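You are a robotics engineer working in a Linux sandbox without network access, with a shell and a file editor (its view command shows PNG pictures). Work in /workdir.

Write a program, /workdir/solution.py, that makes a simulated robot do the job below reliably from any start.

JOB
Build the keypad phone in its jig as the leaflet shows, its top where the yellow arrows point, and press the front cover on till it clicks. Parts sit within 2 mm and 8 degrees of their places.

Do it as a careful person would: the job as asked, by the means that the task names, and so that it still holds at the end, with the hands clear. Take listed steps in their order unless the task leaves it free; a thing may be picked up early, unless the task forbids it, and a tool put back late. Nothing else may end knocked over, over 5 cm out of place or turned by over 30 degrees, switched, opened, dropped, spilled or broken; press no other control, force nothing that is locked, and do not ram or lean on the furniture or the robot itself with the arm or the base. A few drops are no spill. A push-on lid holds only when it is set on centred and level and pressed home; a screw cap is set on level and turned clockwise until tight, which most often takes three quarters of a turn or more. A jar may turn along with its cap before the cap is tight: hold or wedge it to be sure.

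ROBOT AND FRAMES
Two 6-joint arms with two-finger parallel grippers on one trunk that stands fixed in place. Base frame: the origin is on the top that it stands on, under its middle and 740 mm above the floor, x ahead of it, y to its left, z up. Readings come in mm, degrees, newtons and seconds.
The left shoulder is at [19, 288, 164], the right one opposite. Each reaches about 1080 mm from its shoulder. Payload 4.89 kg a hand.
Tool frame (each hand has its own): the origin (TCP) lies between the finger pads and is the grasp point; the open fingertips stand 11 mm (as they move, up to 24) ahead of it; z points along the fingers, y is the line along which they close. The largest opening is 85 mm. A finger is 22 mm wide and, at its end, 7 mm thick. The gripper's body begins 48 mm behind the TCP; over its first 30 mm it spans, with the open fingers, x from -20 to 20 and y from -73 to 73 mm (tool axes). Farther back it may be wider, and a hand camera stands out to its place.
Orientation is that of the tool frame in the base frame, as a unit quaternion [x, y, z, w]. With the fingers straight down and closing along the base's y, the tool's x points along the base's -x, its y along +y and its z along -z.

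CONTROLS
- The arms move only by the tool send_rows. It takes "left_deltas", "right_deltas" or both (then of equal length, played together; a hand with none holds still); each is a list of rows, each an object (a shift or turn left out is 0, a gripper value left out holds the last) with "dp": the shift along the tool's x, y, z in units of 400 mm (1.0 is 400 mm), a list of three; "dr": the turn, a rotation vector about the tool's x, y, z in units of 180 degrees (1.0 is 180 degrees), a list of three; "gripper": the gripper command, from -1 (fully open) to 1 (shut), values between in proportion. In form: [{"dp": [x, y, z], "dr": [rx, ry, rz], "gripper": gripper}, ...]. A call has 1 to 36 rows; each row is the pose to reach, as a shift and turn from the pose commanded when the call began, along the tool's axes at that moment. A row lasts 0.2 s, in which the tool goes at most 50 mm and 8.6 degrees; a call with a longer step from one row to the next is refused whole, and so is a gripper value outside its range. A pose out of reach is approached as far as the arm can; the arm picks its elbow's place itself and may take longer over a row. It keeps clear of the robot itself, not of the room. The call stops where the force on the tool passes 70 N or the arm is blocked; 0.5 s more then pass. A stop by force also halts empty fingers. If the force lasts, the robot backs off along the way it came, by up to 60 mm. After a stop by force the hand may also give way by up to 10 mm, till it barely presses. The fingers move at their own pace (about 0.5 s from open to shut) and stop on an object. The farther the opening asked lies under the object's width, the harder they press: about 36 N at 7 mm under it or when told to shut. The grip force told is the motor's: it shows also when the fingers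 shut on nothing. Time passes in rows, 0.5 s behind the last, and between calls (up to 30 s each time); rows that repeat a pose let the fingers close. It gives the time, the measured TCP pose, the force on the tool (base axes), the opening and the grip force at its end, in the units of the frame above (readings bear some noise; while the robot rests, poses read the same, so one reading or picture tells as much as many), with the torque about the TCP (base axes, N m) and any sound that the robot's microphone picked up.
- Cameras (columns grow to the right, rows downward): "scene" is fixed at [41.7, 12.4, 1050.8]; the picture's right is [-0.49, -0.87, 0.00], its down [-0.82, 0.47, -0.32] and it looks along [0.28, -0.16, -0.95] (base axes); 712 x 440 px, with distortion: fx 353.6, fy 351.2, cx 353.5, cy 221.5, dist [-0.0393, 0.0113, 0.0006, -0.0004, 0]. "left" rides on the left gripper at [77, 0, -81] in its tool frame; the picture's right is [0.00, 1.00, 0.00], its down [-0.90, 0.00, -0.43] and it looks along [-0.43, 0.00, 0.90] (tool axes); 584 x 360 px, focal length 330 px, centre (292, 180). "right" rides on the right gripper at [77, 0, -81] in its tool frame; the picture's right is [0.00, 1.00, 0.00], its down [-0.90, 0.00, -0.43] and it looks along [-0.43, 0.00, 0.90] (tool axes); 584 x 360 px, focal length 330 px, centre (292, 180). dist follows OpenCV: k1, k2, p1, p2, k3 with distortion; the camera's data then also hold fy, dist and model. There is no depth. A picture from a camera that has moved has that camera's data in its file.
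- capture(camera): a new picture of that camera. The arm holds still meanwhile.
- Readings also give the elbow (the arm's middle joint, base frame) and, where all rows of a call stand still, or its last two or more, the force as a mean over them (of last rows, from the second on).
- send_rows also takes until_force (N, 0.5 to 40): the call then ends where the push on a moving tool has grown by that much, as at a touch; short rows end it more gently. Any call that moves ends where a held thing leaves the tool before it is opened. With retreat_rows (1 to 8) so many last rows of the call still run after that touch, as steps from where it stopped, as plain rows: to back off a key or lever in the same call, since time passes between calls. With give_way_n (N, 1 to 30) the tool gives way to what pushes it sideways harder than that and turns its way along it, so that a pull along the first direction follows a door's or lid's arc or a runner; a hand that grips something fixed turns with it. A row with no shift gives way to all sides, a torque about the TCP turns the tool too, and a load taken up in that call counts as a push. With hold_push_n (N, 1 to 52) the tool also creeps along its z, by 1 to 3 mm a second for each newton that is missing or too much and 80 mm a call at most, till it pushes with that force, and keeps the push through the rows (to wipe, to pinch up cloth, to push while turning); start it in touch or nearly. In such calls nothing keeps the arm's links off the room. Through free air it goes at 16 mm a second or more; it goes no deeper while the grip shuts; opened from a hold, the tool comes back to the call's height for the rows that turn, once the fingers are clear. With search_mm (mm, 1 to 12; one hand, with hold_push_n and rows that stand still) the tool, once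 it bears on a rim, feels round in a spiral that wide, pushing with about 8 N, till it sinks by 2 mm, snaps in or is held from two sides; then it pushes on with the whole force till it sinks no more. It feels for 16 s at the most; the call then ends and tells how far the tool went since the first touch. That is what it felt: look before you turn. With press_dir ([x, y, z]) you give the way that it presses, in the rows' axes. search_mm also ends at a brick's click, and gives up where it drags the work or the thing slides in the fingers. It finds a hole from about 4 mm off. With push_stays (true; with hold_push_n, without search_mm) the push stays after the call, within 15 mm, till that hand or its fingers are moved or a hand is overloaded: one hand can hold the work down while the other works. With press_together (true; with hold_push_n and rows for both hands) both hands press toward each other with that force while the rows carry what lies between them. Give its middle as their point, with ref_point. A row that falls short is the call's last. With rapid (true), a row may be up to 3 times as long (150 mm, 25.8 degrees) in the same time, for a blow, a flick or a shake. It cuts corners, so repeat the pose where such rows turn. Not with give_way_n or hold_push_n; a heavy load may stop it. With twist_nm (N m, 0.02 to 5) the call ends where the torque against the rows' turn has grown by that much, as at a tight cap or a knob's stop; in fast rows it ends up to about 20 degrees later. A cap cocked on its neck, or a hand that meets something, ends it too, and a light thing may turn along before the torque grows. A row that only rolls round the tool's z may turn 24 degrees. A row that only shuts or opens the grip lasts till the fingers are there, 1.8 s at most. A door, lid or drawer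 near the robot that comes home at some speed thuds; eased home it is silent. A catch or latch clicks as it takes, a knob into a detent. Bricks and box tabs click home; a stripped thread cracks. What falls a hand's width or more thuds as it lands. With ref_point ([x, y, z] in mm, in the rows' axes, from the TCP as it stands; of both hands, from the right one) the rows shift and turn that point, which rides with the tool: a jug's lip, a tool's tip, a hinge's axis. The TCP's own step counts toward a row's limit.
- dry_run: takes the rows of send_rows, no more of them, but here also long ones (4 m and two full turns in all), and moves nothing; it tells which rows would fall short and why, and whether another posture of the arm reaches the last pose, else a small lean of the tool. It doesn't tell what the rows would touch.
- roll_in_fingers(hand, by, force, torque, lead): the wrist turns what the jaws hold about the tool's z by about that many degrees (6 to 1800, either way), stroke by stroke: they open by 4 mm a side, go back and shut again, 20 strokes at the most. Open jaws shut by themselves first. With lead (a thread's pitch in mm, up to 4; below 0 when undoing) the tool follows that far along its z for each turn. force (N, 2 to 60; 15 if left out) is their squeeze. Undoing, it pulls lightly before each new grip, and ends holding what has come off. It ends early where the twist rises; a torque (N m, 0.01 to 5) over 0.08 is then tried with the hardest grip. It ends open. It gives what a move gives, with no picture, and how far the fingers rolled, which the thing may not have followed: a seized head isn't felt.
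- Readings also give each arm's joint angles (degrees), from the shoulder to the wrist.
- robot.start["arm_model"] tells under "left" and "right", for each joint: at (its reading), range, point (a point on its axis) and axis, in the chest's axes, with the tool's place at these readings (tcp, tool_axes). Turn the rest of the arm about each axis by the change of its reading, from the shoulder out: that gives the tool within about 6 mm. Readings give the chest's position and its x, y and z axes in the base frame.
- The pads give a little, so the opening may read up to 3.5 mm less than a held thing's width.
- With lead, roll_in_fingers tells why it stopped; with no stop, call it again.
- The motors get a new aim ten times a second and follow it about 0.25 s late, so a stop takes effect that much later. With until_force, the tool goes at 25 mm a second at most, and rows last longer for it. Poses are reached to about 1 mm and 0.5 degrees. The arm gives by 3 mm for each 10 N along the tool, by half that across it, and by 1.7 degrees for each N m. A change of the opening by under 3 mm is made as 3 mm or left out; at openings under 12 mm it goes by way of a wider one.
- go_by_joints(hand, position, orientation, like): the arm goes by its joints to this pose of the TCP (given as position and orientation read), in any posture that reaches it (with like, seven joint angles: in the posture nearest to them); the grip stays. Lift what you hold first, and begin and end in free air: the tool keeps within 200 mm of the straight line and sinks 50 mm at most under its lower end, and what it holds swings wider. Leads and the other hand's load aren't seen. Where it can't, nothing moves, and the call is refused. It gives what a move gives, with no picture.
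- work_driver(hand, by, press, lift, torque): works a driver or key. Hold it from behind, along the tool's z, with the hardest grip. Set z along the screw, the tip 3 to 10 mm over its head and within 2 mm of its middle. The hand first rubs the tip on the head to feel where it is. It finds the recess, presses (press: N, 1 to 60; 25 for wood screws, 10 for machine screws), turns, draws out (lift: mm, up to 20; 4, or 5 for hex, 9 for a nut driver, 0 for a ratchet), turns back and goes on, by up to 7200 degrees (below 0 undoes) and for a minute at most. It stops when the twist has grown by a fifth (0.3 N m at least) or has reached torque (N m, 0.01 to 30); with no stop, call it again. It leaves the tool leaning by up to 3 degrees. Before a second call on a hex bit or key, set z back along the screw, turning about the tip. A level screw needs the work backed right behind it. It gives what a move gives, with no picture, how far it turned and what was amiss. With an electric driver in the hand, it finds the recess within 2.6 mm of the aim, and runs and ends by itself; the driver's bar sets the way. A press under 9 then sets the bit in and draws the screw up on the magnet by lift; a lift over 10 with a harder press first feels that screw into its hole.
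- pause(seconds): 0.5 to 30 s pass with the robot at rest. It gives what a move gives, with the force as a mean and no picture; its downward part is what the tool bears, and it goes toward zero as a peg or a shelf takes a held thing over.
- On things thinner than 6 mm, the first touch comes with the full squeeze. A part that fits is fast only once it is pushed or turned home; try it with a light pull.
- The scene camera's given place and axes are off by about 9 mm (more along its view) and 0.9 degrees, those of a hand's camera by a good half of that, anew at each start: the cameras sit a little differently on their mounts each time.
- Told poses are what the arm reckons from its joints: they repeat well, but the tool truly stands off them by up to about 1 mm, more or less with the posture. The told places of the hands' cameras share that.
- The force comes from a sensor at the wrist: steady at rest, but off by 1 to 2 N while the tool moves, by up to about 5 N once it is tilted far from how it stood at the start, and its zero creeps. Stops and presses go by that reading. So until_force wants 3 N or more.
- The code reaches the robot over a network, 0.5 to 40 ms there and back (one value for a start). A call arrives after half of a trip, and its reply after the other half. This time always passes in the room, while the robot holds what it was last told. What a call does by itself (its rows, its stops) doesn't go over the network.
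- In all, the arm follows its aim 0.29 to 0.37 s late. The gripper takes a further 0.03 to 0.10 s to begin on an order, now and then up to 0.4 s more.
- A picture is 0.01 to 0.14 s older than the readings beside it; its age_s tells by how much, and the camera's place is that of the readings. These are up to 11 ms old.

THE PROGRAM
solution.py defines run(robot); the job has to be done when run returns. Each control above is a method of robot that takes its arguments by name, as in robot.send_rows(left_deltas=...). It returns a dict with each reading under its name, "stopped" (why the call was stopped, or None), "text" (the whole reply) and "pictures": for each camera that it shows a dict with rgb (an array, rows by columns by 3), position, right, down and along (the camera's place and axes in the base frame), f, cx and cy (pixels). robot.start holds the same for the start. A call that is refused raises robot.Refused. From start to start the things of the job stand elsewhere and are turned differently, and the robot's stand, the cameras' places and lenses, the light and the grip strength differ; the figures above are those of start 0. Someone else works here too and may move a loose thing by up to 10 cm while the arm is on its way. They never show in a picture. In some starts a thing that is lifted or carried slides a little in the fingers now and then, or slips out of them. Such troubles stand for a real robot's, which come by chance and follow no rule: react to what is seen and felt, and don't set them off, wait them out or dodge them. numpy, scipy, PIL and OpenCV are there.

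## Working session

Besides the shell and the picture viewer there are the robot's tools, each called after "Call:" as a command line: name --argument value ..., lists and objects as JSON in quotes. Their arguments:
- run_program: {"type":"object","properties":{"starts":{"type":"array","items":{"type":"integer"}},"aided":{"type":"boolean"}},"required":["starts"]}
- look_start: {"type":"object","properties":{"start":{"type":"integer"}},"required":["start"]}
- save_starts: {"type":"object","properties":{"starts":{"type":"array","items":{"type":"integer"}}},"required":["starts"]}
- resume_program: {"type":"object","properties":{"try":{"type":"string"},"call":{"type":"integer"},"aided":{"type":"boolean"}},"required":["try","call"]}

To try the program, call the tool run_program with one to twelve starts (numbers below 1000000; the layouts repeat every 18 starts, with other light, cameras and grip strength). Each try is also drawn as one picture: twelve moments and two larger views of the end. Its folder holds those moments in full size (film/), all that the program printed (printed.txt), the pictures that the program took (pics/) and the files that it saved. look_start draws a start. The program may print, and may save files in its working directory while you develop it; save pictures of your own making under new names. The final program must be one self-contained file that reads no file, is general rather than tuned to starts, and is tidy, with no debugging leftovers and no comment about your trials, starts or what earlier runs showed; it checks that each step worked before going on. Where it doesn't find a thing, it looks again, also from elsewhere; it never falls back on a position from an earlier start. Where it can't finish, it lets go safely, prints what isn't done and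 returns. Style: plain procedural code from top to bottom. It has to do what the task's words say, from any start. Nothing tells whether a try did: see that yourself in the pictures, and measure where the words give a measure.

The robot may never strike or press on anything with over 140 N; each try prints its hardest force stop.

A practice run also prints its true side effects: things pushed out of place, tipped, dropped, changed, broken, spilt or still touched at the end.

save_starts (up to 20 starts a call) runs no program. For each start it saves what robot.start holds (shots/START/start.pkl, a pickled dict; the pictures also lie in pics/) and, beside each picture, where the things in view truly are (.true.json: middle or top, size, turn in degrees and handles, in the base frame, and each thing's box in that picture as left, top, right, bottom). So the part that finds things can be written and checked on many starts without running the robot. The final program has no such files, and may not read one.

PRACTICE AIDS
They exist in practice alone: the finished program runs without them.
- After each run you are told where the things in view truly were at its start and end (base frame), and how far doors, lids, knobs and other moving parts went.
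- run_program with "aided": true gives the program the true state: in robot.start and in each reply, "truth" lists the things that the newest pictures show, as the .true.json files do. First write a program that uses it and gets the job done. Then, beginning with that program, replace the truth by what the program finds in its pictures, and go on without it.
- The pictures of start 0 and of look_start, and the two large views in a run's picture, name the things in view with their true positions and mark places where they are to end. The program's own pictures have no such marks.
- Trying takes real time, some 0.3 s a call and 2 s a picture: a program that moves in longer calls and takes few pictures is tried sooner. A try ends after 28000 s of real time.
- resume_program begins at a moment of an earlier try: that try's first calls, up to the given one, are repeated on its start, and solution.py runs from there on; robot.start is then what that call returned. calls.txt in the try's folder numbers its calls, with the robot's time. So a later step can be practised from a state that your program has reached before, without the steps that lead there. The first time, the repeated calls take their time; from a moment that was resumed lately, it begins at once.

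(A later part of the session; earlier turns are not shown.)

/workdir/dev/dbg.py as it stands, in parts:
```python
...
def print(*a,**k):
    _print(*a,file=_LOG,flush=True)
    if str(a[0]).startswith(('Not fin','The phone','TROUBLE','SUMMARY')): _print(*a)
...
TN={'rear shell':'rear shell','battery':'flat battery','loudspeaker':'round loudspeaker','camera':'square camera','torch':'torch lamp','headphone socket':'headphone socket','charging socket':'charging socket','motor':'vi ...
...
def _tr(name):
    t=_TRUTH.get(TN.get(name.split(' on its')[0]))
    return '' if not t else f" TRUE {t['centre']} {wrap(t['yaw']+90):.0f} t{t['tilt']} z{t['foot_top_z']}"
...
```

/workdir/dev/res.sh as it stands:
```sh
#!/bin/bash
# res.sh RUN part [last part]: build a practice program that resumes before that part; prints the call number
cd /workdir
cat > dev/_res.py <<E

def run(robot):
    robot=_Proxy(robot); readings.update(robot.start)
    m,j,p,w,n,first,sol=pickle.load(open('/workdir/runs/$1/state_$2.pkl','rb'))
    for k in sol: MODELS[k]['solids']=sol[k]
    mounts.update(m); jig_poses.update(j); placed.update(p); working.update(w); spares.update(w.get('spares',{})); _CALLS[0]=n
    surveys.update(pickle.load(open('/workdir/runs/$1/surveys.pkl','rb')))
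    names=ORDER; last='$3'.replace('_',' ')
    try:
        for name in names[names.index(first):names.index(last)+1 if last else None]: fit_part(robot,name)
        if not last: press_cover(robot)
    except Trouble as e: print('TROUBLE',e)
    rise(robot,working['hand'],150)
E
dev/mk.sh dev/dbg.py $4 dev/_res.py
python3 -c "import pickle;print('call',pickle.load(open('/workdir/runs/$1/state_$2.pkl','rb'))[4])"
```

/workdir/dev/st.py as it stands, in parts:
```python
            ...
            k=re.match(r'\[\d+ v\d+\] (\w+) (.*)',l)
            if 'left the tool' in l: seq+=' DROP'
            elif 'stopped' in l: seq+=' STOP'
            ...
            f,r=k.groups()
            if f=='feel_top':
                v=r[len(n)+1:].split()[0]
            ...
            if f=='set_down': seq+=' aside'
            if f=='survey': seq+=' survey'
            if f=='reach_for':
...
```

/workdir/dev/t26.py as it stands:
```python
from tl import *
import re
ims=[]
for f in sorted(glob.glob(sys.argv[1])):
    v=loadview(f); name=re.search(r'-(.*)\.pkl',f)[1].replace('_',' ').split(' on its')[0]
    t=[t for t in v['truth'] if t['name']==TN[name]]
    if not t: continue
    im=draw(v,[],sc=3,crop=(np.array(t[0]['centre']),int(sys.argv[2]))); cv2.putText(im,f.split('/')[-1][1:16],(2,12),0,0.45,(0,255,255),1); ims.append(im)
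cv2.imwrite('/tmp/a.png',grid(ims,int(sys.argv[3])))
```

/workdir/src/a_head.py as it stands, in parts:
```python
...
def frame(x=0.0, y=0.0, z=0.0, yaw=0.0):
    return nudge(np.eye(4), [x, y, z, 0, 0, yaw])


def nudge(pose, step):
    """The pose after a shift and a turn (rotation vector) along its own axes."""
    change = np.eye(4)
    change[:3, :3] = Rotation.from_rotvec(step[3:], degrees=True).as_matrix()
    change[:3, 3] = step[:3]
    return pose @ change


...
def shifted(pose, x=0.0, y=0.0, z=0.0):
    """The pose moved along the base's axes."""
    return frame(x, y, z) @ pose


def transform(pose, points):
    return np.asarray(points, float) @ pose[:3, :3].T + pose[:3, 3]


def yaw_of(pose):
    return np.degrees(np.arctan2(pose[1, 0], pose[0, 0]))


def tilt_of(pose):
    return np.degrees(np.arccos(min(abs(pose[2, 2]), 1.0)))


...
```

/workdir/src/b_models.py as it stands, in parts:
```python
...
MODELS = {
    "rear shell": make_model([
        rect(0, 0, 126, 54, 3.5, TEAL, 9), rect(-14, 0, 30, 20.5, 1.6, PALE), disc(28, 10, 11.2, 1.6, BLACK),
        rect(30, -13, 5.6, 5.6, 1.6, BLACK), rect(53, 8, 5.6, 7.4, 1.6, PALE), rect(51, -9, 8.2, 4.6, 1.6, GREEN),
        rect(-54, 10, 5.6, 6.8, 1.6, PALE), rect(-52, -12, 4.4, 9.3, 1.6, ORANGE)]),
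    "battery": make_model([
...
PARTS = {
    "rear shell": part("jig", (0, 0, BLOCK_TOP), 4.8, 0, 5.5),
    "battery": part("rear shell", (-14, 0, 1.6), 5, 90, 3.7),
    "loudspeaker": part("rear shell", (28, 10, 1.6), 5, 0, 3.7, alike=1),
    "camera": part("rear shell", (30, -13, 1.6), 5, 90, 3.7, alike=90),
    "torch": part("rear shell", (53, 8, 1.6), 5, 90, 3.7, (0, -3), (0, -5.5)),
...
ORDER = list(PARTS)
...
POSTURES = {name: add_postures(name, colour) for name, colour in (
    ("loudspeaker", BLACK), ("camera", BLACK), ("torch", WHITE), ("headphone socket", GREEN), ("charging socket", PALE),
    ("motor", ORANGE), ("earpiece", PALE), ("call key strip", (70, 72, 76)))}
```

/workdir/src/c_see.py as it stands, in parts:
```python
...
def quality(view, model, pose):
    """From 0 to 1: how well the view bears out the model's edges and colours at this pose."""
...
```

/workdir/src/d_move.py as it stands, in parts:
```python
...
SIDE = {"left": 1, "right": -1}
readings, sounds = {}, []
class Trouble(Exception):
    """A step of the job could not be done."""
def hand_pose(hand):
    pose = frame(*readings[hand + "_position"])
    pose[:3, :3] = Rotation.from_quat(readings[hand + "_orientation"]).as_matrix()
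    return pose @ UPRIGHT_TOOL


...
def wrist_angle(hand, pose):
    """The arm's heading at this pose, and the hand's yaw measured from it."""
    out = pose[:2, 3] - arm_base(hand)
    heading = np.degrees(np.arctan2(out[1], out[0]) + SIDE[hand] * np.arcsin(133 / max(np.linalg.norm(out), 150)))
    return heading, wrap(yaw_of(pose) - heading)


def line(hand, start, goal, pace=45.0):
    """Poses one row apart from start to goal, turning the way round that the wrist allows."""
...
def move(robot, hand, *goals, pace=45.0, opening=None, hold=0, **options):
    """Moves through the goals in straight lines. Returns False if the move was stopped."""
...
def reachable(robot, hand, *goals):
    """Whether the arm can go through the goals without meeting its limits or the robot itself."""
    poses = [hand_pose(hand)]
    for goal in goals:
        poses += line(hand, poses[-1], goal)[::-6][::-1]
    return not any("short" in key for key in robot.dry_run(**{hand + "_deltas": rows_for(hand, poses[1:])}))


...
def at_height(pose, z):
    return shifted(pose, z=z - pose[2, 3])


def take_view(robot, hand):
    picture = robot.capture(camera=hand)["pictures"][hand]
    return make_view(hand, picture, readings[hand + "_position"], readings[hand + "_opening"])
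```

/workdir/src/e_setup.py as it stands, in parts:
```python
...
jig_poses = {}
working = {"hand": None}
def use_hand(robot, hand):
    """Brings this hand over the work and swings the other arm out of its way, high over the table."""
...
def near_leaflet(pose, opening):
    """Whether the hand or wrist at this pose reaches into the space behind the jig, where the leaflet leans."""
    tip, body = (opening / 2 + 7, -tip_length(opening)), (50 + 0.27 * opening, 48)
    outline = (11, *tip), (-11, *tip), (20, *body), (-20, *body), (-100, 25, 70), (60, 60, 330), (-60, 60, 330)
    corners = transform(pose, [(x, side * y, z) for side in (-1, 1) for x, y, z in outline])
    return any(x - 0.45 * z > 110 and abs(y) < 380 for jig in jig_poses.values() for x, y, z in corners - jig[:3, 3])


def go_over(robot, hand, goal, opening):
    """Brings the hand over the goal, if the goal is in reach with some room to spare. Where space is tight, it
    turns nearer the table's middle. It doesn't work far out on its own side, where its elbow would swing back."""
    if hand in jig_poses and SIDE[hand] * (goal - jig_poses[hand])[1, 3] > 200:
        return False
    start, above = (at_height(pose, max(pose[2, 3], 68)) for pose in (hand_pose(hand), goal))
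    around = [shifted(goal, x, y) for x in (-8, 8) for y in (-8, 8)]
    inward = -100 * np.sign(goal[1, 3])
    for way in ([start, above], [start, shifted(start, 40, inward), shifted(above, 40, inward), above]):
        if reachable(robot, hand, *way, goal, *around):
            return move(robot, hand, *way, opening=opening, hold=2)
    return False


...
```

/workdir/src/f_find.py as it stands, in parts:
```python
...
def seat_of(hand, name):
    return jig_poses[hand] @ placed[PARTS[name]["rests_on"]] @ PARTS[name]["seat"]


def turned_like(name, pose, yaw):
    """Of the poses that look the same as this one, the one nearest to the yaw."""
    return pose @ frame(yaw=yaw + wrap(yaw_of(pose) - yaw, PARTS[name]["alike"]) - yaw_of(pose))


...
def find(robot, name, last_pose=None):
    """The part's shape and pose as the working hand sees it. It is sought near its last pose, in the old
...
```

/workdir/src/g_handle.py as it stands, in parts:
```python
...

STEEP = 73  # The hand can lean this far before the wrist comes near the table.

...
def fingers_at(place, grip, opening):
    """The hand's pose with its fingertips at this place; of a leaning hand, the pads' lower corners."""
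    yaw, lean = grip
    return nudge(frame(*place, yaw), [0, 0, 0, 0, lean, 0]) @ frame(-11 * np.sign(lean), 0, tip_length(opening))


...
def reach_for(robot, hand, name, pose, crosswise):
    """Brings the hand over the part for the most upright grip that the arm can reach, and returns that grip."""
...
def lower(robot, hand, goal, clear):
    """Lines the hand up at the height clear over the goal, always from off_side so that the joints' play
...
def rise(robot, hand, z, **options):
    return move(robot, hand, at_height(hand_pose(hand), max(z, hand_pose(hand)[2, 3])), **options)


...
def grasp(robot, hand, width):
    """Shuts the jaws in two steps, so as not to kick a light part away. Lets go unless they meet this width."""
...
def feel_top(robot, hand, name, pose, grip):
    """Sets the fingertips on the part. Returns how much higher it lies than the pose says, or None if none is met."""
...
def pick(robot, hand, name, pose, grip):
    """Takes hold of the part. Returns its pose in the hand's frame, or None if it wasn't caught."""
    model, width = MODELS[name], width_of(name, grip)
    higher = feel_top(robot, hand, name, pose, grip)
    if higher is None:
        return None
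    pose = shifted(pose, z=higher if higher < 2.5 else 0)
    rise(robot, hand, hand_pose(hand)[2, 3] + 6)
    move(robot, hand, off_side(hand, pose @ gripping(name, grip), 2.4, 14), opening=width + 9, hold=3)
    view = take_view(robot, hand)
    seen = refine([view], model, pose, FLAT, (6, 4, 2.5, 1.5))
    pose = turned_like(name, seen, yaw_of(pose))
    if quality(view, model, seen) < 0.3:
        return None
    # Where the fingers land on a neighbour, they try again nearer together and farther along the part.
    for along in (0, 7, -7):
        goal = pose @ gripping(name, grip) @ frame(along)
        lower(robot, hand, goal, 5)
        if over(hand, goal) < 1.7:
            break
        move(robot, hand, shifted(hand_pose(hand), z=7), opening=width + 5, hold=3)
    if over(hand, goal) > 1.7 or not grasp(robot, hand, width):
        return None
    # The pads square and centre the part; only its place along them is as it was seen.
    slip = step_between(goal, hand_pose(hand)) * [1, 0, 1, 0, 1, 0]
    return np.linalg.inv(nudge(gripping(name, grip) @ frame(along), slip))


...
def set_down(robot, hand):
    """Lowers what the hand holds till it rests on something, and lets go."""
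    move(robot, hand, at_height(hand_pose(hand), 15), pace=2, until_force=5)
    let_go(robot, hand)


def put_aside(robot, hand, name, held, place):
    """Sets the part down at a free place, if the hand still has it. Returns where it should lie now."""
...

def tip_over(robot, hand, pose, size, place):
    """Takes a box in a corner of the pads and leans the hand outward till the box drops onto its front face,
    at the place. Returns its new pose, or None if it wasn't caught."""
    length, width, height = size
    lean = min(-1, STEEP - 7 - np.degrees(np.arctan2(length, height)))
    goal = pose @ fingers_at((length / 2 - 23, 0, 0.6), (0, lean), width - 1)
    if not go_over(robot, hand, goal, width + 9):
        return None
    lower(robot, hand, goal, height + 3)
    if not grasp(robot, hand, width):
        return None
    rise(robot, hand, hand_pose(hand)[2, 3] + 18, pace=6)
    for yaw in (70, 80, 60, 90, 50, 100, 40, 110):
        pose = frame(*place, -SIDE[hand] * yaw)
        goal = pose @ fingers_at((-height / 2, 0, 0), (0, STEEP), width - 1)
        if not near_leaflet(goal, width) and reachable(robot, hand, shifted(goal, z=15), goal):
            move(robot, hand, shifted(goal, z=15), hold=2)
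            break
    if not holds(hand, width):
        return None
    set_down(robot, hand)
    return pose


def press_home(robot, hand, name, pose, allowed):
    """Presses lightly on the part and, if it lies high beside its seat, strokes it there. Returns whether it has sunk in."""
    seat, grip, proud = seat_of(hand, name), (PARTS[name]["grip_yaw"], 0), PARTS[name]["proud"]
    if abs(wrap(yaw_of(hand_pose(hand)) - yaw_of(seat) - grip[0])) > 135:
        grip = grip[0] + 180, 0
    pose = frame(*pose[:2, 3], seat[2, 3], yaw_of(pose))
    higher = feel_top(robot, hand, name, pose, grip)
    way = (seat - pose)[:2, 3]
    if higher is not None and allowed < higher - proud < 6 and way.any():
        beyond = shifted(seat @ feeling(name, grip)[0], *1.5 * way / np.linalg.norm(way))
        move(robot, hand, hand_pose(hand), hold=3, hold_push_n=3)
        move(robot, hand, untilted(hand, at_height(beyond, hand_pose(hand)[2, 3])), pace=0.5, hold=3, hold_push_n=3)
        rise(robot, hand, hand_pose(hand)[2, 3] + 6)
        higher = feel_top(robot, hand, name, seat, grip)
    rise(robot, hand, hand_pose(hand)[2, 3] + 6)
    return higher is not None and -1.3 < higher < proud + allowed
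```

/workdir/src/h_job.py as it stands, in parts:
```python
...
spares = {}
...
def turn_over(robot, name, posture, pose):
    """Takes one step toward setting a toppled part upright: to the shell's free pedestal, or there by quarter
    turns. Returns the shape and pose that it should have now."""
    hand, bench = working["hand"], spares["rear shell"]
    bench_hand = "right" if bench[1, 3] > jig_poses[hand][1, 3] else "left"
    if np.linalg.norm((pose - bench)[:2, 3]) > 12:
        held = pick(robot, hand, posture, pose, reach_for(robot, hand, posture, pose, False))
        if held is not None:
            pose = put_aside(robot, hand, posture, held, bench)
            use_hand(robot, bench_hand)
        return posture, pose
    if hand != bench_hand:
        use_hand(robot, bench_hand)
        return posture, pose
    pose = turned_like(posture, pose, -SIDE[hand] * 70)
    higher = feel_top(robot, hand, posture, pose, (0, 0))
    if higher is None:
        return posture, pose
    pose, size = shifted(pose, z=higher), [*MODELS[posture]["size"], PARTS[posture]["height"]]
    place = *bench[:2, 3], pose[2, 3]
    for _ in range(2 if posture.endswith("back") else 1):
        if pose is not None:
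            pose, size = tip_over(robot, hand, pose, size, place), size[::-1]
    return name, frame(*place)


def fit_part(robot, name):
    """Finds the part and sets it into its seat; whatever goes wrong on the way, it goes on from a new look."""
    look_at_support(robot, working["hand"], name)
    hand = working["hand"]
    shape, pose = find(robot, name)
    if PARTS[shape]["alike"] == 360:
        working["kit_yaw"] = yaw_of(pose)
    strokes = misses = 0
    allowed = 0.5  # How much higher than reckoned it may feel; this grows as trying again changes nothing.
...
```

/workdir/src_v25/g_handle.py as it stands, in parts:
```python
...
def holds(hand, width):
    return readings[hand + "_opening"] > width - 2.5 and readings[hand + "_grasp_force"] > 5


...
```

```bash
cd /workdir && python3 - <<'E'
def sub(f,a,b):
    s=open('src/'+f).read(); assert s.count(a)==1,(f,a,s.count(a)); open('src/'+f,'w').write(s.replace(a,b))
def cut(f,a,b,new):
    s=open('src/'+f).read(); i=s.index(a); j=s.index(b,i) if b else len(s); open('src/'+f,'w').write(s[:i]+new+s[j:])
sub('g_handle.py','STEEP = 73  # The hand can lean this far before the wrist comes near the table.','STEEP = 65  # At this lean the gripper\'s body still clears the parts on their pedestals.\nMARGIN = 12')
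cut('g_handle.py','def tip_over','def press_home','''def corner_grip(length, width, height):
    """The hand's pose in a box's frame to hold it near the pads' front corner, leaning back by so much
    that the box is past its balance once the hand leans forward steeply."""
    lean = max(1, np.degrees(np.arctan2(length, height)) + MARGIN - STEEP)
    behind = min((0.6 * height - 0.4) / np.tan(np.radians(lean)), 21 - length / 2)
    return fingers_at((-behind, 0, 0.5), (0, -lean), width - 1)


def tip_over(robot, hand, pose, size, place, quarters):
    """Turns a box by quarter turns: each time the hand lifts it, leans over and lets it drop onto its front
    face, at the place. Between the turns the open fingers stay round it, so that it can't roll away."""
    length, width, height = size
    for yaw in (70, 80, 60, 90, 50, 100, 40, 110):
        target = frame(*place, -SIDE[hand] * yaw)
        steep = target @ fingers_at((-2, 0, 1), (0, STEEP), width - 1)
        if not near_leaflet(steep, width) and reachable(robot, hand, shifted(steep, z=15), steep):
            break
    else:
        raise Trouble("there is no room to turn a part over")
    if not go_over(robot, hand, pose @ corner_grip(*size), width + 9):
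        return
    lower(robot, hand, pose @ corner_grip(*size), height + 3)
    for quarter in range(quarters):
        if quarter:
            way = [target @ fingers_at((0, 0, 2), (0, lean), width - 1) for lean in (50, 35, 20)]
            move(robot, hand, *way, target @ corner_grip(height, width, length), hold=2)
        if not (grasp(robot, hand, width) and rise(robot, hand, hand_pose(hand)[2, 3] + 18, pace=6)
                and move(robot, hand, shifted(steep, z=12), hold=2)):
            break
        move(robot, hand, steep, pace=2, hold=2, until_force=5)
        set_jaws(robot, hand, width + 3)
        set_jaws(robot, hand, width + 9)
    if holds(hand, 6):
        set_down(robot, hand)
    rise(robot, hand, 68, pace=12)


''')
cut('h_job.py','    pose, size = shifted(pose, z=higher)','def fit_part','''    pose, size = shifted(pose, z=higher), (*MODELS[posture]["size"], PARTS[posture]["height"])
    tip_over(robot, hand, pose, size, (*bench[:2, 3], pose[2, 3]), 2 if posture.endswith("back") else 1)
    return name, at_height(bench, pose[2, 3])


''')
E
cat > dev/flip2.py <<'E'

_sj=set_jaws
def set_jaws(robot,hand,opening):
    r=_sj(robot,hand,opening)
    if _NAME[0] and tilt_of(hand_pose(hand))>50 and opening>_NAME[1]+8:
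        _TAG[0]='lean-'+_NAME[0].replace(' ','_'); take_view(robot,hand)
        t=_TRUTH.get(TN[_NAME[0]]); _OUT.append('%s'%((t['tilt'],*np.round(transform(np.linalg.inv(frame(*spares['rear shell'][:2,3],0,yaw_of(hand_pose(hand)))),t['centre'])[:2]).astype(int).tolist()),) if t else '?')
    return r
_NAME=[0,0]; _OUT=[]
def fit_part(robot,name):
  global MARGIN
  for k,name in enumerate(('camera','torch','motor','headphone socket','charging socket','earpiece','call key strip','loudspeaker')):
    try:
        bench=spares['rear shell']
        shape,pose=find(robot,name); hand=working['hand']
        held=pick(robot,hand,name,pose,reach_for(robot,hand,name,pose,False)); pose=put_aside(robot,hand,name,held,bench)
        use_hand(robot,'right'); hand='right'; back=POSTURES[name][0]; size=[*MODELS[back]['size'],PARTS[back]['height']]
        _NAME[:]=name,size[1]; _OUT.clear()
        for MARGIN in (12,12,20,20,None):
            shape,pose=find(robot,name,bench); _OUT.append(shape[len(name):] or 'up')
            if MARGIN is None: break
            if shape==name and MODELS[name]['size'][0]>MODELS[name]['size'][1]+.1: pose=pose@frame(yaw=90)
            sh=back if shape==name else shape; size=[*MODELS[sh]['size'],PARTS[sh]['height']]
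            pose=turned_like(sh,pose,70); pose=shifted(pose,z=feel_top(robot,hand,sh,pose,(0,0)))
            tip_over(robot,hand,pose,size,(*bench[:2,3],jig_poses[hand][2,3]+13),2 if sh==back else 1)
            _OUT.append('|')
        _NAME[0]=0
        held=pick(robot,hand,shape,pose,reach_for(robot,hand,shape,pose,False)); put_aside(robot,hand,shape,held,frame(170+k%2*35,-100-k//2*45))
    except Exception as e: print('SUMMARY',repr(e))
    _NAME[0]=0
    print('SUMMARY',name,*_OUT)
  raise Trouble('probe')
E
dev/res.sh 025_start31 loudspeaker "" dev/flip2.py
```

```text
1314 solution.py
call 193
```

Call:
resume_program --try "runs/025_start31" --call 193 --aided true

```text
start 31: the program ran to its end; ended at 2104 s after 1386 calls; force stops 0; side effects: bar menu is still touched; picture: runs/033_start31/film.png
truly, at the start (base frame, mm): rear shell middle [245.0, 34.0, 19.0], turned -64.0 degrees; flat battery middle [144.0, 174.0, 16.0], turned -64.0 degrees; round loudspeaker middle [192.0, 225.0, 16.0], turned -64.0 degrees; square camera middle [211.0, 184.0, 16.0], turned -64.0 degrees; torch lamp middle [311.0, 116.0, 16.0], turned -64.0 degrees; headphone socket middle [289.0, 161.0, 16.0], turned -64.0 degrees; charging socket middle [268.0, 206.0, 16.0], turned -64.0 degrees; vibration motor middle [246.0, 251.0, 16.0], turned -64.0 degrees; main board middle [210.0, 106.0, 14.0], turned -64.0 degrees; display middle [215.0, -354.0, 15.0], turned -80.0 degrees; earpiece middle [300.0, -401.0, 15.0], turned -80.0 degrees; call key strip middle [226.0, -415.0, 16.0], turned -80.0 degrees; number keypad middle [289.0, -340.0, 16.0], turned -80.0 degrees; front cover middle [302.0, -249.0, 10.0], turned 86.0 degrees; leaflet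 middle [576.0, -104.0, 133.0], turned -105.0 degrees; parts board middle [266.0, -326.0, 7.0], turned -80.0 degrees
truly, at the end (base frame, mm): rear shell middle [322.0, -100.0, 28.0], turned -90.0 degrees; flat battery middle [308.0, -100.0, 26.0], turned -90.0 degrees; round loudspeaker middle [203.0, -234.0, 8.0], turned 40.0 degrees; square camera middle [168.0, -98.0, 3.0], turned -22.0 degrees; torch lamp middle [275.0, 36.0, 18.0], turned -26.0 degrees; headphone socket middle [203.0, -143.0, 4.0], turned 9.0 degrees; charging socket middle [258.0, 41.0, 16.0], turned -9.0 degrees; vibration motor middle [169.0, -143.0, 3.0], turned -28.0 degrees; main board middle [211.0, 106.0, 14.0], turned -64.0 degrees; display middle [215.0, -354.0, 15.0], turned -80.0 degrees; earpiece middle [300.0, -401.0, 15.0], turned -79.0 degrees; call key strip middle [10.0, 92.0, 659.0], turned 15.0 degrees; number keypad middle [289.0, -340.0, 16.0], turned -80.0 degrees; front cover middle [302.0, -249.0, 10.0], turned 86.0 degrees; parts board middle [266.0, -326.0, 7.0], turned -80.0 degrees; parts board middle [229.0, 126.0, 7.0], turned -64.0 degrees
SUMMARY camera up (90, -2, -1) (180, 0, -2) |  on its back (90, -3, -2) (0, 0, -1) | up (180, 4, -3) (90, 3, -2) |  on its side (0, 1, 0) | up
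SUMMARY ValueError('matmul: Input operand 1 does not have enough dimensions (has 0, gufunc core with signature (n?,k),(k,m?)->(n?,m?) requires 1)')
SUMMARY torch up (90, 0, -1) (180, 0, -1) |  on its back (90, 0, 0) (0, 1, -1) | up (90, 2, -1) (180, 2, 0) |  on its back (0, 3, -1) (90, 3, -1) |  on its side
SUMMARY motor up (90, -12, -2) (180, 2, -1) |  on its back |  on its back |  on its back |  on its back
SUMMARY headphone socket up | up (90, 0, -1) (180, -1, -1) |  on its back (90, -5, 0) (0, -1, 0) | up (180, 3, -1) (90, 3, -1) |  on its side
SUMMARY Refused('the rows must be a list of 1 to 36 entries')
SUMMARY charging socket up (90, -1, 0) (180, 1, -1) |
SUMMARY KeyError('main board')
SUMMARY earpiece up (90, -1, 0) (180, 1, -1) |
SUMMARY KeyError('main board')
SUMMARY call key strip up (90, -1, 0) (180, 1, -1) |
SUMMARY loudspeaker up (92, -7, 0) (180, 1, 0) |  on its back |  on its back |  on its back |  on its back
TROUBLE probe
```

```bash
cd /workdir && grep -n "SUMMARY" runs/033_start31/log.txt | cut -c1-60; f=runs/033_start31/log.txt; n=$(grep -n "SUMMARY motor" $f | cut -d: -f1); sed -n "$((n-20)),$((n))p" $f | cut -c1-200 | grep -v best_fit; n=$(grep -n "SUMMARY Refused" $f | cut -d: -f1); sed -n "$((n-16)),$((n))p" $f | cut -c1-200| grep -v best_fit;  tail -18 $f | cut -c1-200| grep -v best_fit
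```

```text
42:SUMMARY camera up (90, -2, -1) (180, 0, -2) |  on its bac
85:SUMMARY ValueError('matmul: Input operand 1 does not have
86:SUMMARY torch up (90, 0, -1) (180, 0, -1) |  on its back 
137:SUMMARY motor up (90, -12, -2) (180, 2, -1) |  on its ba
190:SUMMARY headphone socket up | up (90, 0, -1) (180, -1, -
207:SUMMARY Refused('the rows must be a list of 1 to 36 entr
208:SUMMARY charging socket up (90, -1, 0) (180, 1, -1) |
216:SUMMARY KeyError('main board')
217:SUMMARY earpiece up (90, -1, 0) (180, 1, -1) |
225:SUMMARY KeyError('main board')
226:SUMMARY call key strip up (90, -1, 0) (180, 1, -1) |
270:SUMMARY loudspeaker up (92, -7, 0) (180, 1, 0) |  on its
[854 v105] examine motor guess <251.15 29.54 25.00 | 76.8 t0.0> -> None  TRUE [251.0, 33.0, 16.0] 64 t180 z[13.0, 18.0]
[860 v107] examine motor on its back guess <249.54 31.75 13.00 | 64.0 t0.0> -> <250.33 32.24 11.62 | 63.9 t0.0>  TRUE [251.0, 33.0, 16.0] 64 t180 z[13.0, 18.0]
[860 v102] look_around (motor on its back, <250.33 32.24 11.62 | 63.9 t0.0>)  TRUE [251.0, 33.0, 16.0] 64 t180 z[13.0, 18.0]
[865 v109] feel_top motor on its back 4.25 F [-0.2, -1.3, 0.7] TRUE [251.0, 33.0, 16.0] 64 t180 z[13.0, 18.0] 
[875 v109] lower err [-0.19  0.13 -0.42] yaw 0.05 F [-0.1, -1.5, 0.7] 
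[880 v109] tip_over None 
[895 v112] examine motor guess <257.52 37.37 13.00 | -7.4 t0.0> -> None  TRUE [251.0, 33.0, 16.0] 64 t180 z[13.0, 18.0]
[901 v114] examine motor on its back guess <249.58 32.05 13.00 | 63.3 t0.0> -> <250.13 31.80 12.44 | 63.8 t0.0>  TRUE [251.0, 33.0, 16.0] 64 t180 z[13.0, 18.0]
[901 v109] look_around (motor on its back, <250.13 31.80 12.44 | 63.8 t0.0>)  TRUE [251.0, 33.0, 16.0] 64 t180 z[13.0, 18.0]
[903 v116] reach_for (0, 0) 
[906 v116] feel_top motor on its back 0.03 F [0.5, -0.6, 0.8] TRUE [251.0, 33.0, 16.0] 64 t180 z[13.0, 18.0] 
      refine: hand-frame shift [-0.09  0.03] yaw -1.0 q 0.41
[910 v117] lower err [-0.45  0.67  7.15] yaw -0.32 F [0.2, -1.2, 1.2] 
[912 v117] lower err [-0.95  0.34  7.35] yaw -0.57 F [0.6, -0.9, 1.2] 
[917 v117] lower err [ 0.04 -0.11 -0.15] yaw -0.16 F [0.0, -0.9, 0.3] 
[919 v116] pick <7.01 0.00 -25.98 | 0.0 t0.3> opening 15.2 f 22.0  TRUE [251.0, 33.0, 17.0] 64 t180 z[14.0, 19.0]
[924 v117] set_down <164.50 -149.90 36.80 | 61.8 t0.2> 
SUMMARY motor up (90, -12, -2) (180, 2, -1) |  on its back |  on its back |  on its back |  on its back
[1210 v165] examine charging socket guess <265.95 203.89 13.00 | 27.7 t0.0> -> <266.19 205.79 11.15 | 27.2 t0.0>  TRUE [268.0, 206.0, 16.0] 26 t0 z[13.0, 18.0]
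[1212 v167] reach_for (90, 0) 
[1215 v167] feel_top charging socket 0.92 F [0.7, -0.7, 0.6] TRUE [268.0, 206.0, 16.0] 26 t0 z[13.0, 18.0] 
      refine: hand-frame shift [-0.56 -0.01] yaw -1.9 q 0.77
[1222 v168] lower err [-0.15 -0.19 -0.55] yaw -0.12 F [0.4, -0.4, 0.0] 
[1224 v167] pick <0.04 -0.00 -25.13 | -90.0 t0.2> opening 9.1 f 32.3  TRUE [267.0, 206.0, 16.0] 25 t0 z[13.0, 19.0]
[1229 v168] set_down <243.10 34.90 49.30 | 114.2 t0.4> 
[1244 v171] examine charging socket guess <247.43 32.64 3.00 | 23.0 t0.0> -> <242.52 34.56 12.06 | 26.5 t0.0>  TRUE [244.0, 35.0, 16.0] 24 t0 z[13.0, 18.0]
[1244 v168] look_around (charging socket, <242.52 34.56 12.06 | 26.5 t0.0>)  TRUE [244.0, 35.0, 16.0] 24 t0 z[13.0, 18.0]
[1249 v173] feel_top charging socket on its back 0.20 F [0.1, -1.0, 0.7] TRUE [244.0, 35.0, 16.0] 24 t0 z[13.0, 18.0] 
[1263 v173] lower err [-0.08 -0.36  0.15] yaw 0.21 F [0.3, -1.0, 0.3] 
[1281 v173] tip_over None 
[1300 v178] examine charging socket guess <267.27 -47.87 13.00 | -0.8 t0.0> -> None  TRUE [246.0, 34.0, 16.0] 70 t180 z[13.0, 18.0]
SUMMARY Refused('the rows must be a list of 1 to 36 entries')
[1520 v210] examine loudspeaker on its back guess <236.19 43.30 25.00 | 26.0 t0.0> -> <242.69 41.01 15.16 | 26.4 t23.0>  TRUE [243.0, 42.0, 19.0] 128 t160 z[12.0, 25.0]
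[1520 v207] look_around (loudspeaker on its back, <242.69 41.01 15.16 | 26.4 t23.0>)  TRUE [243.0, 42.0, 19.0] 128 t160 z[12.0, 25.0]
[1525 v212] feel_top loudspeaker on its back 0.22 F [-0.1, -0.6, 0.4] TRUE [243.0, 41.0, 18.0] 128 t160 z[12.0, 25.0] 
[1532 v212] lower err [0.1  0.46 2.88] yaw -0.15 F [0.3, -1.0, 0.3] 
[1537 v212] tip_over None 
[1552 v215] examine loudspeaker on its back guess <237.75 43.87 25.00 | 26.5 t0.0> -> <245.05 42.04 14.70 | 26.8 t27.4>  TRUE [245.0, 42.0, 19.0] 131 t160 z[12.0, 25.0]
[1552 v212] look_around (loudspeaker on its back, <245.05 42.04 14.70 | 26.8 t27.4>)  TRUE [245.0, 42.0, 19.0] 131 t160 z[12.0, 25.0]
[1554 v217] reach_for (0, 0) 
[1559 v217] feel_top loudspeaker on its back 1.94 F [0.3, -0.7, 0.0] TRUE [244.0, 43.0, 19.0] 131 t158 z[11.0, 26.0] 
      refine: hand-frame shift [-1.02  0.23] yaw 19.2 q 0.76
[1571 v218] lower err [-0.18 -0.14 -0.83] yaw -0.27 F [0.5, -0.9, -0.4] 
[1573 v217] pick <0.44 0.00 -24.62 | 0.0 t0.3> opening 17.9 f 17.3  TRUE [244.0, 43.0, 19.0] 131 t160 z[12.0, 25.0]
      ! call 1576 {'right hand out of reach, approached as far as the arm can': "row 11 (row 11: the arm would meet the robot's body; short by 3.0 mm and 0."} ([ 203.8 -233.1   43.4]) [[-0.6, -1.7, -0
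[1578 v218] set_down <204.00 -233.20 55.80 | 24.8 t0.2> 
SUMMARY loudspeaker up (92, -7, 0) (180, 1, 0) |  on its back |  on its back |  on its back |  on its back
TROUBLE probe
```

```bash
cd /workdir && f=runs/033_start31/log.txt; sed -n "74,85p" $f | cut -c1-200; grep -n "on its" $f | grep "examine\|refine" | cut -c1-190 | head -24; cd dev;  python3 t26.py '/workdir/runs/033*/v*-*on_its*' 150 8;
```

```text
[621 v68] feel_top torch on its back -0.41 F [0.2, -1.1, 0.9] TRUE [245.0, 35.0, 16.0] 70 t180 z[13.0, 18.0] 
[628 v68] lower err [-0.27 -0.19  0.15] yaw -0.18 F [0.6, -1.4, 0.5] 
[646 v68] tip_over None 
[662 v73] examine torch guess <280.82 -32.88 25.00 | -91.6 t0.0> -> None  TRUE [246.0, 36.0, 18.0] 70 t90 z[13.0, 22.0]
[668 v77] best_fit (0.83, <244.45 35.22 12.32 | 69.4 t0.0>) 
[668 v75] examine torch on its side guess <244.52 34.96 13.00 | 69.4 t0.0> -> <244.45 35.22 12.32 | 69.4 t0.0>  TRUE [246.0, 36.0, 18.0] 70 t90 z[13.0, 22.0]
[668 v70] look_around (torch on its side, <244.45 35.22 12.32 | 69.4 t0.0>)  TRUE [246.0, 36.0, 18.0] 70 t90 z[13.0, 22.0]
[670 v77] reach_for (0, 0) 
[673 v77] feel_top torch on its side -0.35 F [0.1, -1.0, 1.0] TRUE [246.0, 36.0, 17.0] 70 t90 z[13.0, 22.0] 
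      refine: hand-frame shift [0.37 0.19] yaw 0.4 q 0.29
[676 v77] pick None opening 20.9 f 0.0  TRUE [246.0, 36.0, 18.0] 70 t90 z[13.0, 22.0]
SUMMARY ValueError('matmul: Input operand 1 does not have enough dimensions (has 0, gufunc core with signature (n?,k),(k,m?)->(n?,m?) requires 1)')
16:[278 v13] examine camera on its back guess <244.54 33.04 13.00 | 69.6 t0.0> -> <244.58 33.08 12.12 | 69.8 t0.0>  TRUE [246.0, 33.0, 16.0] 70 t180 z[13.0, 18.0]
28:[367 v27] examine camera on its side guess <245.09 35.91 13.00 | 71.7 t0.0> -> <245.59 35.93 11.62 | 71.1 t0.0>  TRUE [247.0, 36.0, 18.0] 71 t90 z[13.0, 23.0]
60:[524 v52] examine torch on its back guess <243.34 32.15 13.00 | 70.3 t0.0> -> <243.46 31.80 12.58 | 70.1 t0.0>  TRUE [245.0, 33.0, 16.0] 70 t180 z[13.0, 18.0]
72:[616 v66] examine torch on its back guess <243.71 34.15 13.00 | 70.7 t0.0> -> <243.99 33.69 12.88 | 69.7 t0.0>  TRUE [245.0, 35.0, 16.0] 70 t180 z[13.0, 18.0]
79:[668 v75] examine torch on its side guess <244.52 34.96 13.00 | 69.4 t0.0> -> <244.45 35.22 12.32 | 69.4 t0.0>  TRUE [246.0, 36.0, 18.0] 70 t90 z[13.0, 22.0]
104:[770 v93] examine motor on its back guess <244.28 34.33 13.00 | 64.8 t0.0> -> <244.61 34.24 11.72 | 64.5 t0.0>  TRUE [246.0, 35.0, 16.0] 65 t180 z[13.0, 18.0]
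112:[817 v100] examine motor on its back guess <249.66 32.07 13.00 | 63.7 t0.0> -> <250.20 32.17 11.94 | 63.5 t0.0>  TRUE [251.0, 32.0, 16.0] 64 t180 z[13.0, 18.0]
119:[860 v107] examine motor on its back guess <249.54 31.75 13.00 | 64.0 t0.0> -> <250.33 32.24 11.62 | 63.9 t0.0>  TRUE [251.0, 33.0, 16.0] 64 t180 z[13.0, 18.0]
127:[901 v114] examine motor on its back guess <249.58 32.05 13.00 | 63.3 t0.0> -> <250.13 31.80 12.44 | 63.8 t0.0>  TRUE [251.0, 33.0, 16.0] 64 t180 z[13.0, 18.0]
165:[1070 v142] examine headphone socket on its back guess <243.71 32.13 13.00 | 69.9 t0.0> -> <244.27 31.74 12.27 | 70.0 t0.0>  TRUE [245.0, 32.0, 16.0] 160 t180 z[13.0, 18.0]
182:[1187 v162] examine headphone socket on its side guess <244.42 36.25 13.00 | 70.1 t0.0> -> <245.07 36.05 11.88 | 71.8 t0.0>  TRUE [246.0, 36.0, 17.0] 149 t90 z[13.0, 21.0]
242:[1446 v200] examine loudspeaker on its back guess <246.60 32.53 13.00 | 26.4 t0.0> -> <244.33 34.01 17.36 | 26.5 t0.0>  TRUE [245.0, 34.0, 21.0] 113 t180 z[18.0, 24.0]
249:[1484 v205] examine loudspeaker on its back guess <233.54 36.32 25.00 | 26.5 t0.0> -> <240.81 39.62 14.72 | 26.2 t30.3>  TRUE [240.0, 40.0, 19.0] 121 t158 z[11.0, 26.0]
255:[1520 v210] examine loudspeaker on its back guess <236.19 43.30 25.00 | 26.0 t0.0> -> <242.69 41.01 15.16 | 26.4 t23.0>  TRUE [243.0, 42.0, 19.0] 128 t160 z[12.0, 25.0]
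261:[1552 v215] examine loudspeaker on its back guess <237.75 43.87 25.00 | 26.5 t0.0> -> <245.05 42.04 14.70 | 26.8 t27.4>  TRUE [245.0, 42.0, 19.0] 131 t160 z[12.0, 25.0]
```

View /tmp/a.png

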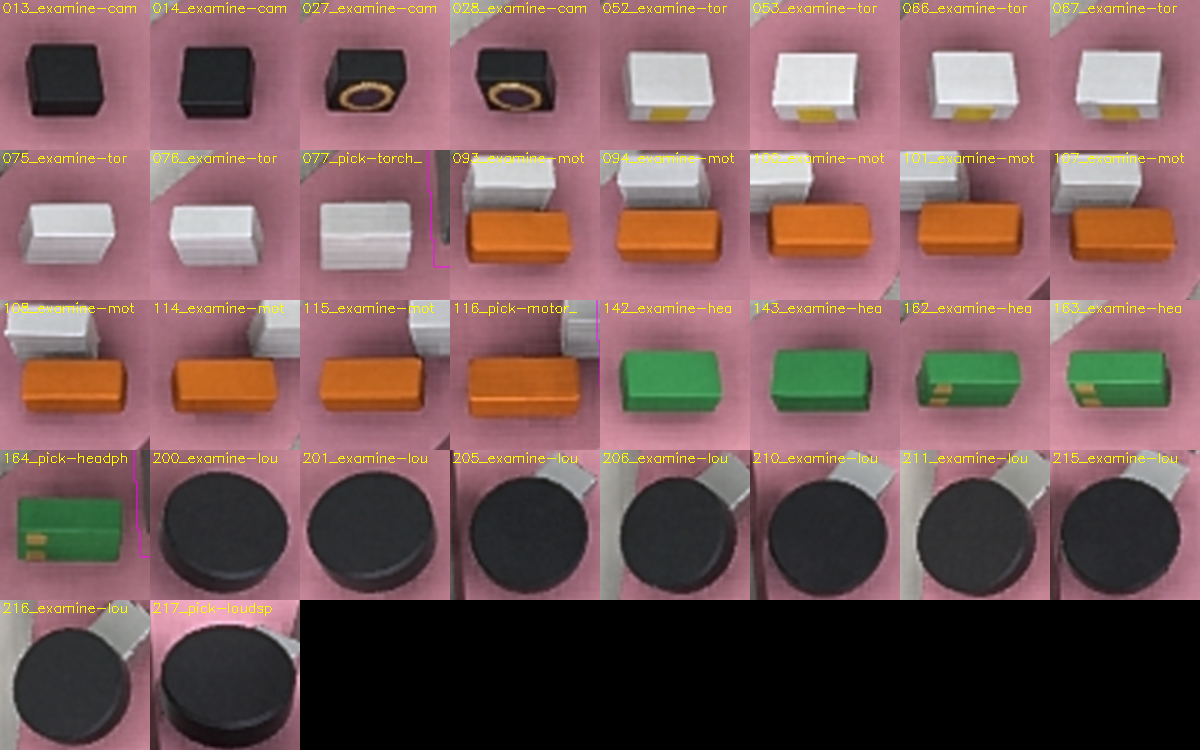

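```bash
cd /workdir && python3 - <<'E'
def sub(f,a,b):
    s=open('src/'+f).read(); assert s.count(a)==1,(f,a,s.count(a)); open('src/'+f,'w').write(s.replace(a,b))
sub('g_handle.py','\nMARGIN = 12','')
sub('g_handle.py','+ MARGIN - STEEP','+ 12 - STEEP')
sub('g_handle.py','if quality(view, model, seen) < 0.3:','if quality(view, model, seen) < 0.15:')
sub('e_setup.py','''    if hand in jig_poses and SIDE[hand] * (goal - jig_poses[hand])[1, 3] > 200:
''','''    if abs(wrist_angle(hand, goal)[1]) > 172 or SIDE[hand] * (goal - jig_poses.get(hand, goal))[1, 3] > 200:
''')
E
cat > dev/drop.py <<'E'

_carry=carry; _DROPPED=set()
def carry(robot,hand,name,held,target):
    if name in _DROPPED or name not in ORDER: return _carry(robot,hand,name,held,target)
    _DROPPED.add(name)
    rng=np.random.default_rng(int(abs(hand_pose(hand)[0,3])*1000))
    above = at_height(target, seat_of(hand, name)[2, 3] + 14) @ np.linalg.inv(held)
    rise(robot,hand,above[2,3],pace=12); a=hand_pose(hand); way=line(hand,a,above,5); p=way[int(rng.uniform(0,0.999)*len(way))]
    lean=rng.uniform(0,55) if name in POSTURES else rng.uniform(0,12)
    p=nudge(p,[0,0,0,0,lean,0])
    if near_leaflet(p,40) or not reachable(robot,hand,p): p=nudge(p,[0,0,0,0,-lean,0]); lean=0
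    move(robot,hand,p,hold=1); w=readings[hand+'_opening']; set_jaws(robot,hand,w+10); take_view(robot,hand)
    print('      DROPPED lean %.0f'%lean,_tr(name)); move(robot,hand,nudge(p,[0,0,0,0,-lean,0]))
    return False
E
sed -i "s/            if 'left the tool' in l: seq+=' DROP'/            if 'DROPPED' in l: seq+=' drop'+''.join(re.findall(r' (t\\\\d+) ',l))\n            if 'left the tool' in l: seq+=' DROP'/; s/            if f=='survey': seq+=' survey'/            if f=='survey': seq+=' survey'\n            if f=='tip_over': seq+=' TIP'/" dev/st.py; sed -i "s/if f=='feel_top':/if f=='feel_top' and ' on its' not in r:/" dev/st.py; dev/mk.sh dev/dbg.py dev/drop.py
```

```text
1282 solution.py
```

Call:
run_program --starts '[35,36,37,45]' --aided true

```text
start 35: the program ran to its end; ended at 942 s after 802 calls; force stops 0; side effects: none; picture: runs/034_start35/film.png
truly, at the start (base frame, mm): rear shell middle [238.0, 150.0, 19.0], turned -115.0 degrees; flat battery middle [282.0, 317.0, 16.0], turned -115.0 degrees; round loudspeaker middle [352.0, 312.0, 16.0], turned -115.0 degrees; torch lamp middle [343.0, 151.0, 16.0], turned -115.0 degrees; headphone socket middle [364.0, 196.0, 16.0], turned -115.0 degrees; main board middle [272.0, 223.0, 14.0], turned -115.0 degrees; earpiece middle [215.0, -293.0, 15.0], turned -103.0 degrees; number keypad middle [229.0, -233.0, 16.0], turned -103.0 degrees; front cover middle [293.0, -117.0, 10.0], turned 91.0 degrees; leaflet middle [579.0, 28.0, 133.0], turned -90.0 degrees
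truly, at the end (base frame, mm): rear shell middle [282.0, 62.0, 18.0], turned -103.0 degrees; flat battery middle [282.0, 320.0, 16.0], turned -115.0 degrees; round loudspeaker middle [351.0, 316.0, 16.0], turned -115.0 degrees; torch lamp middle [344.0, 155.0, 16.0], turned -115.0 degrees; headphone socket middle [364.0, 200.0, 16.0], turned -114.0 degrees; charging socket middle [385.0, 248.0, 16.0], turned -115.0 degrees; main board middle [272.0, 225.0, 14.0], turned -115.0 degrees; display middle [156.0, -216.0, 15.0], turned -103.0 degrees; earpiece middle [215.0, -293.0, 15.0], turned -103.0 degrees; call key strip middle [142.0, -277.0, 16.0], turned -103.0 degrees; number keypad middle [229.0, -233.0, 16.0], turned -103.0 degrees; front cover middle [293.0, -117.0, 10.0], turned 91.0 degrees; parts board middle [299.0, 224.0, 7.0], turned -114.0 degrees; parts board middle [213.0, -211.0, 7.0], turned -103.0 degrees; leaflet middle [579.0, 28.0, 133.0], turned -90.0 degrees
Not finished: the rear shell could not be seated. Still to be fitted: ['rear shell', 'battery', 'loudspeaker', 'camera', 'torch', 'headphone socket', 'charging socket', 'motor', 'main board', 'display', 'earpiece', 'call key strip', 'keypad', 'front cover']

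start 36: the program ran to its end; ended at 2145 s after 1746 calls; force stops 0; side effects: none; picture: runs/034_start36/film.png
truly, at the start (base frame, mm): rear shell middle [263.0, 45.0, 19.0], turned -83.0 degrees; flat battery middle [213.0, 211.0, 16.0], turned -83.0 degrees; round loudspeaker middle [275.0, 243.0, 16.0], turned -83.0 degrees; square camera middle [280.0, 199.0, 16.0], turned -83.0 degrees; torch lamp middle [352.0, 102.0, 16.0], turned -83.0 degrees; headphone socket middle [346.0, 151.0, 16.0], turned -83.0 degrees; charging socket middle [340.0, 201.0, 16.0], turned -83.0 degrees; vibration motor middle [334.0, 250.0, 16.0], turned -83.0 degrees; main board middle [254.0, 125.0, 14.0], turned -83.0 degrees; display middle [245.0, -350.0, 15.0], turned -94.0 degrees; earpiece middle [316.0, -416.0, 15.0], turned -94.0 degrees; call key strip middle [241.0, -411.0, 16.0], turned -94.0 degrees; number keypad middle [320.0, -355.0, 16.0], turned -94.0 degrees; front cover middle [285.0, -272.0, 10.0], turned -94.0 degrees; leaflet middle [590.0, -148.0, 133.0], turned -89.0 degrees; parts board middle [301.0, -335.0, 7.0], turned -94.0 degrees
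truly, at the end (base frame, mm): rear shell middle [322.0, -100.0, 28.0], turned -90.0 degrees; flat battery middle [309.0, -100.0, 26.0], turned -89.0 degrees; round loudspeaker middle [304.0, -4.0, 3.0], turned -20.0 degrees; square camera middle [280.0, 199.0, 16.0], turned -83.0 degrees; torch lamp middle [352.0, 102.0, 16.0], turned -83.0 degrees; headphone socket middle [346.0, 152.0, 16.0], turned -83.0 degrees; charging socket middle [340.0, 201.0, 16.0], turned -83.0 degrees; vibration motor middle [334.0, 251.0, 16.0], turned -83.0 degrees; main board middle [254.0, 117.0, 14.0], turned -83.0 degrees; display middle [245.0, -350.0, 15.0], turned -94.0 degrees; earpiece middle [316.0, -416.0, 15.0], turned -94.0 degrees; call key strip middle [241.0, -411.0, 16.0], turned -94.0 degrees; number keypad middle [320.0, -355.0, 16.0], turned -94.0 degrees; front cover middle [285.0, -272.0, 10.0], turned -94.0 degrees; parts board middle [277.0, 138.0, 7.0], turned -83.0 degrees; leaflet middle [590.0, -148.0, 133.0], turned -89.0 degrees
Not finished: the loudspeaker could not be seated. Still to be fitted: ['loudspeaker', 'camera', 'torch', 'headphone socket', 'charging socket', 'motor', 'main board', 'display', 'earpiece', 'call key strip', 'keypad', 'front cover']

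start 37: the program ran to its end; ended at 770 s after 672 calls; force stops 0; side effects: none; picture: runs/034_start37/film.png
truly, at the start (base frame, mm): rear shell middle [261.0, 66.0, 19.0], turned -60.0 degrees; flat battery middle [151.0, 199.0, 16.0], turned -60.0 degrees; round loudspeaker middle [195.0, 253.0, 16.0], turned -60.0 degrees; main board middle [222.0, 136.0, 14.0], turned -60.0 degrees; display middle [238.0, -260.0, 15.0], turned -99.0 degrees; call key strip middle [228.0, -321.0, 16.0], turned -99.0 degrees; number keypad middle [312.0, -272.0, 16.0], turned -99.0 degrees; front cover middle [286.0, -187.0, 10.0], turned -99.0 degrees; leaflet middle [548.0, 18.0, 133.0], turned -91.0 degrees; parts board middle [295.0, -251.0, 7.0], turned -99.0 degrees
truly, at the end (base frame, mm): rear shell middle [287.0, 21.0, 16.0], turned -72.0 degrees; flat battery middle [151.0, 199.0, 16.0], turned -60.0 degrees; round loudspeaker middle [195.0, 253.0, 16.0], turned -60.0 degrees; torch lamp middle [322.0, 152.0, 16.0], turned -60.0 degrees; headphone socket middle [297.0, 196.0, 16.0], turned -60.0 degrees; vibration motor middle [247.0, 283.0, 16.0], turned -61.0 degrees; main board middle [222.0, 136.0, 14.0], turned -60.0 degrees; display middle [238.0, -260.0, 15.0], turned -99.0 degrees; earpiece middle [302.0, -333.0, 15.0], turned -99.0 degrees; call key strip middle [228.0, -321.0, 16.0], turned -99.0 degrees; number keypad middle [312.0, -272.0, 16.0], turned -99.0 degrees; front cover middle [286.0, -187.0, 10.0], turned -99.0 degrees; parts board middle [238.0, 158.0, 7.0], turned -61.0 degrees; leaflet middle [548.0, 18.0, 133.0], turned -91.0 degrees; parts board middle [295.0, -251.0, 7.0], turned -99.0 degrees
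Not finished: the rear shell could not be seated. Still to be fitted: ['rear shell', 'battery', 'loudspeaker', 'camera', 'torch', 'headphone socket', 'charging socket', 'motor', 'main board', 'display', 'earpiece', 'call key strip', 'keypad', 'front cover']

start 45: the program ran to its end; ended at 302 s after 352 calls; force stops 0; side effects: none; picture: runs/034_start45/film.png
truly, at the start (base frame, mm): rear shell middle [95.0, 121.0, 19.0], turned -87.0 degrees; flat battery middle [56.0, 290.0, 16.0], turned -87.0 degrees; torch lamp middle [187.0, 171.0, 16.0], turned -87.0 degrees; headphone socket middle [185.0, 221.0, 16.0], turned -87.0 degrees; charging socket middle [182.0, 271.0, 16.0], turned -87.0 degrees; main board middle [91.0, 201.0, 14.0], turned -87.0 degrees; display middle [141.0, -218.0, 15.0], turned -87.0 degrees; earpiece middle [219.0, -275.0, 15.0], turned -87.0 degrees; call key strip middle [145.0, -279.0, 16.0], turned -87.0 degrees; number keypad middle [216.0, -213.0, 16.0], turned -87.0 degrees; front cover middle [171.0, -136.0, 10.0], turned -87.0 degrees; leaflet middle [479.0, 104.0, 133.0], turned -84.0 degrees
truly, at the end (base frame, mm): rear shell middle [222.0, 0.0, 28.0], turned -90.0 degrees; flat battery middle [209.0, 0.0, 26.0], turned -90.0 degrees; round loudspeaker middle [120.0, 318.0, 16.0], turned -87.0 degrees; square camera middle [122.0, 273.0, 16.0], turned -87.0 degrees; torch lamp middle [187.0, 171.0, 16.0], turned -87.0 degrees; headphone socket middle [185.0, 221.0, 16.0], turned -87.0 degrees; charging socket middle [182.0, 271.0, 16.0], turned -87.0 degrees; vibration motor middle [180.0, 321.0, 16.0], turned -87.0 degrees; main board middle [91.0, 201.0, 14.0], turned -87.0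 degrees; display middle [141.0, -218.0, 15.0], turned -87.0 degrees; earpiece middle [219.0, -275.0, 15.0], turned -87.0 degrees; call key strip middle [145.0, -279.0, 16.0], turned -87.0 degrees; number keypad middle [216.0, -213.0, 16.0], turned -87.0 degrees; front cover middle [171.0, -136.0, 10.0], turned -87.0 degrees; parts board middle [115.0, 213.0, 7.0], turned -87.0 degrees; leaflet middle [479.0, 104.0, 133.0], turned -84.0 degrees
Not finished: the loudspeaker is out of reach. Still to be fitted: ['loudspeaker', 'camera', 'torch', 'headphone socket', 'charging socket', 'motor', 'main board', 'display', 'earpiece', 'call key strip', 'keypad', 'front cover']
```

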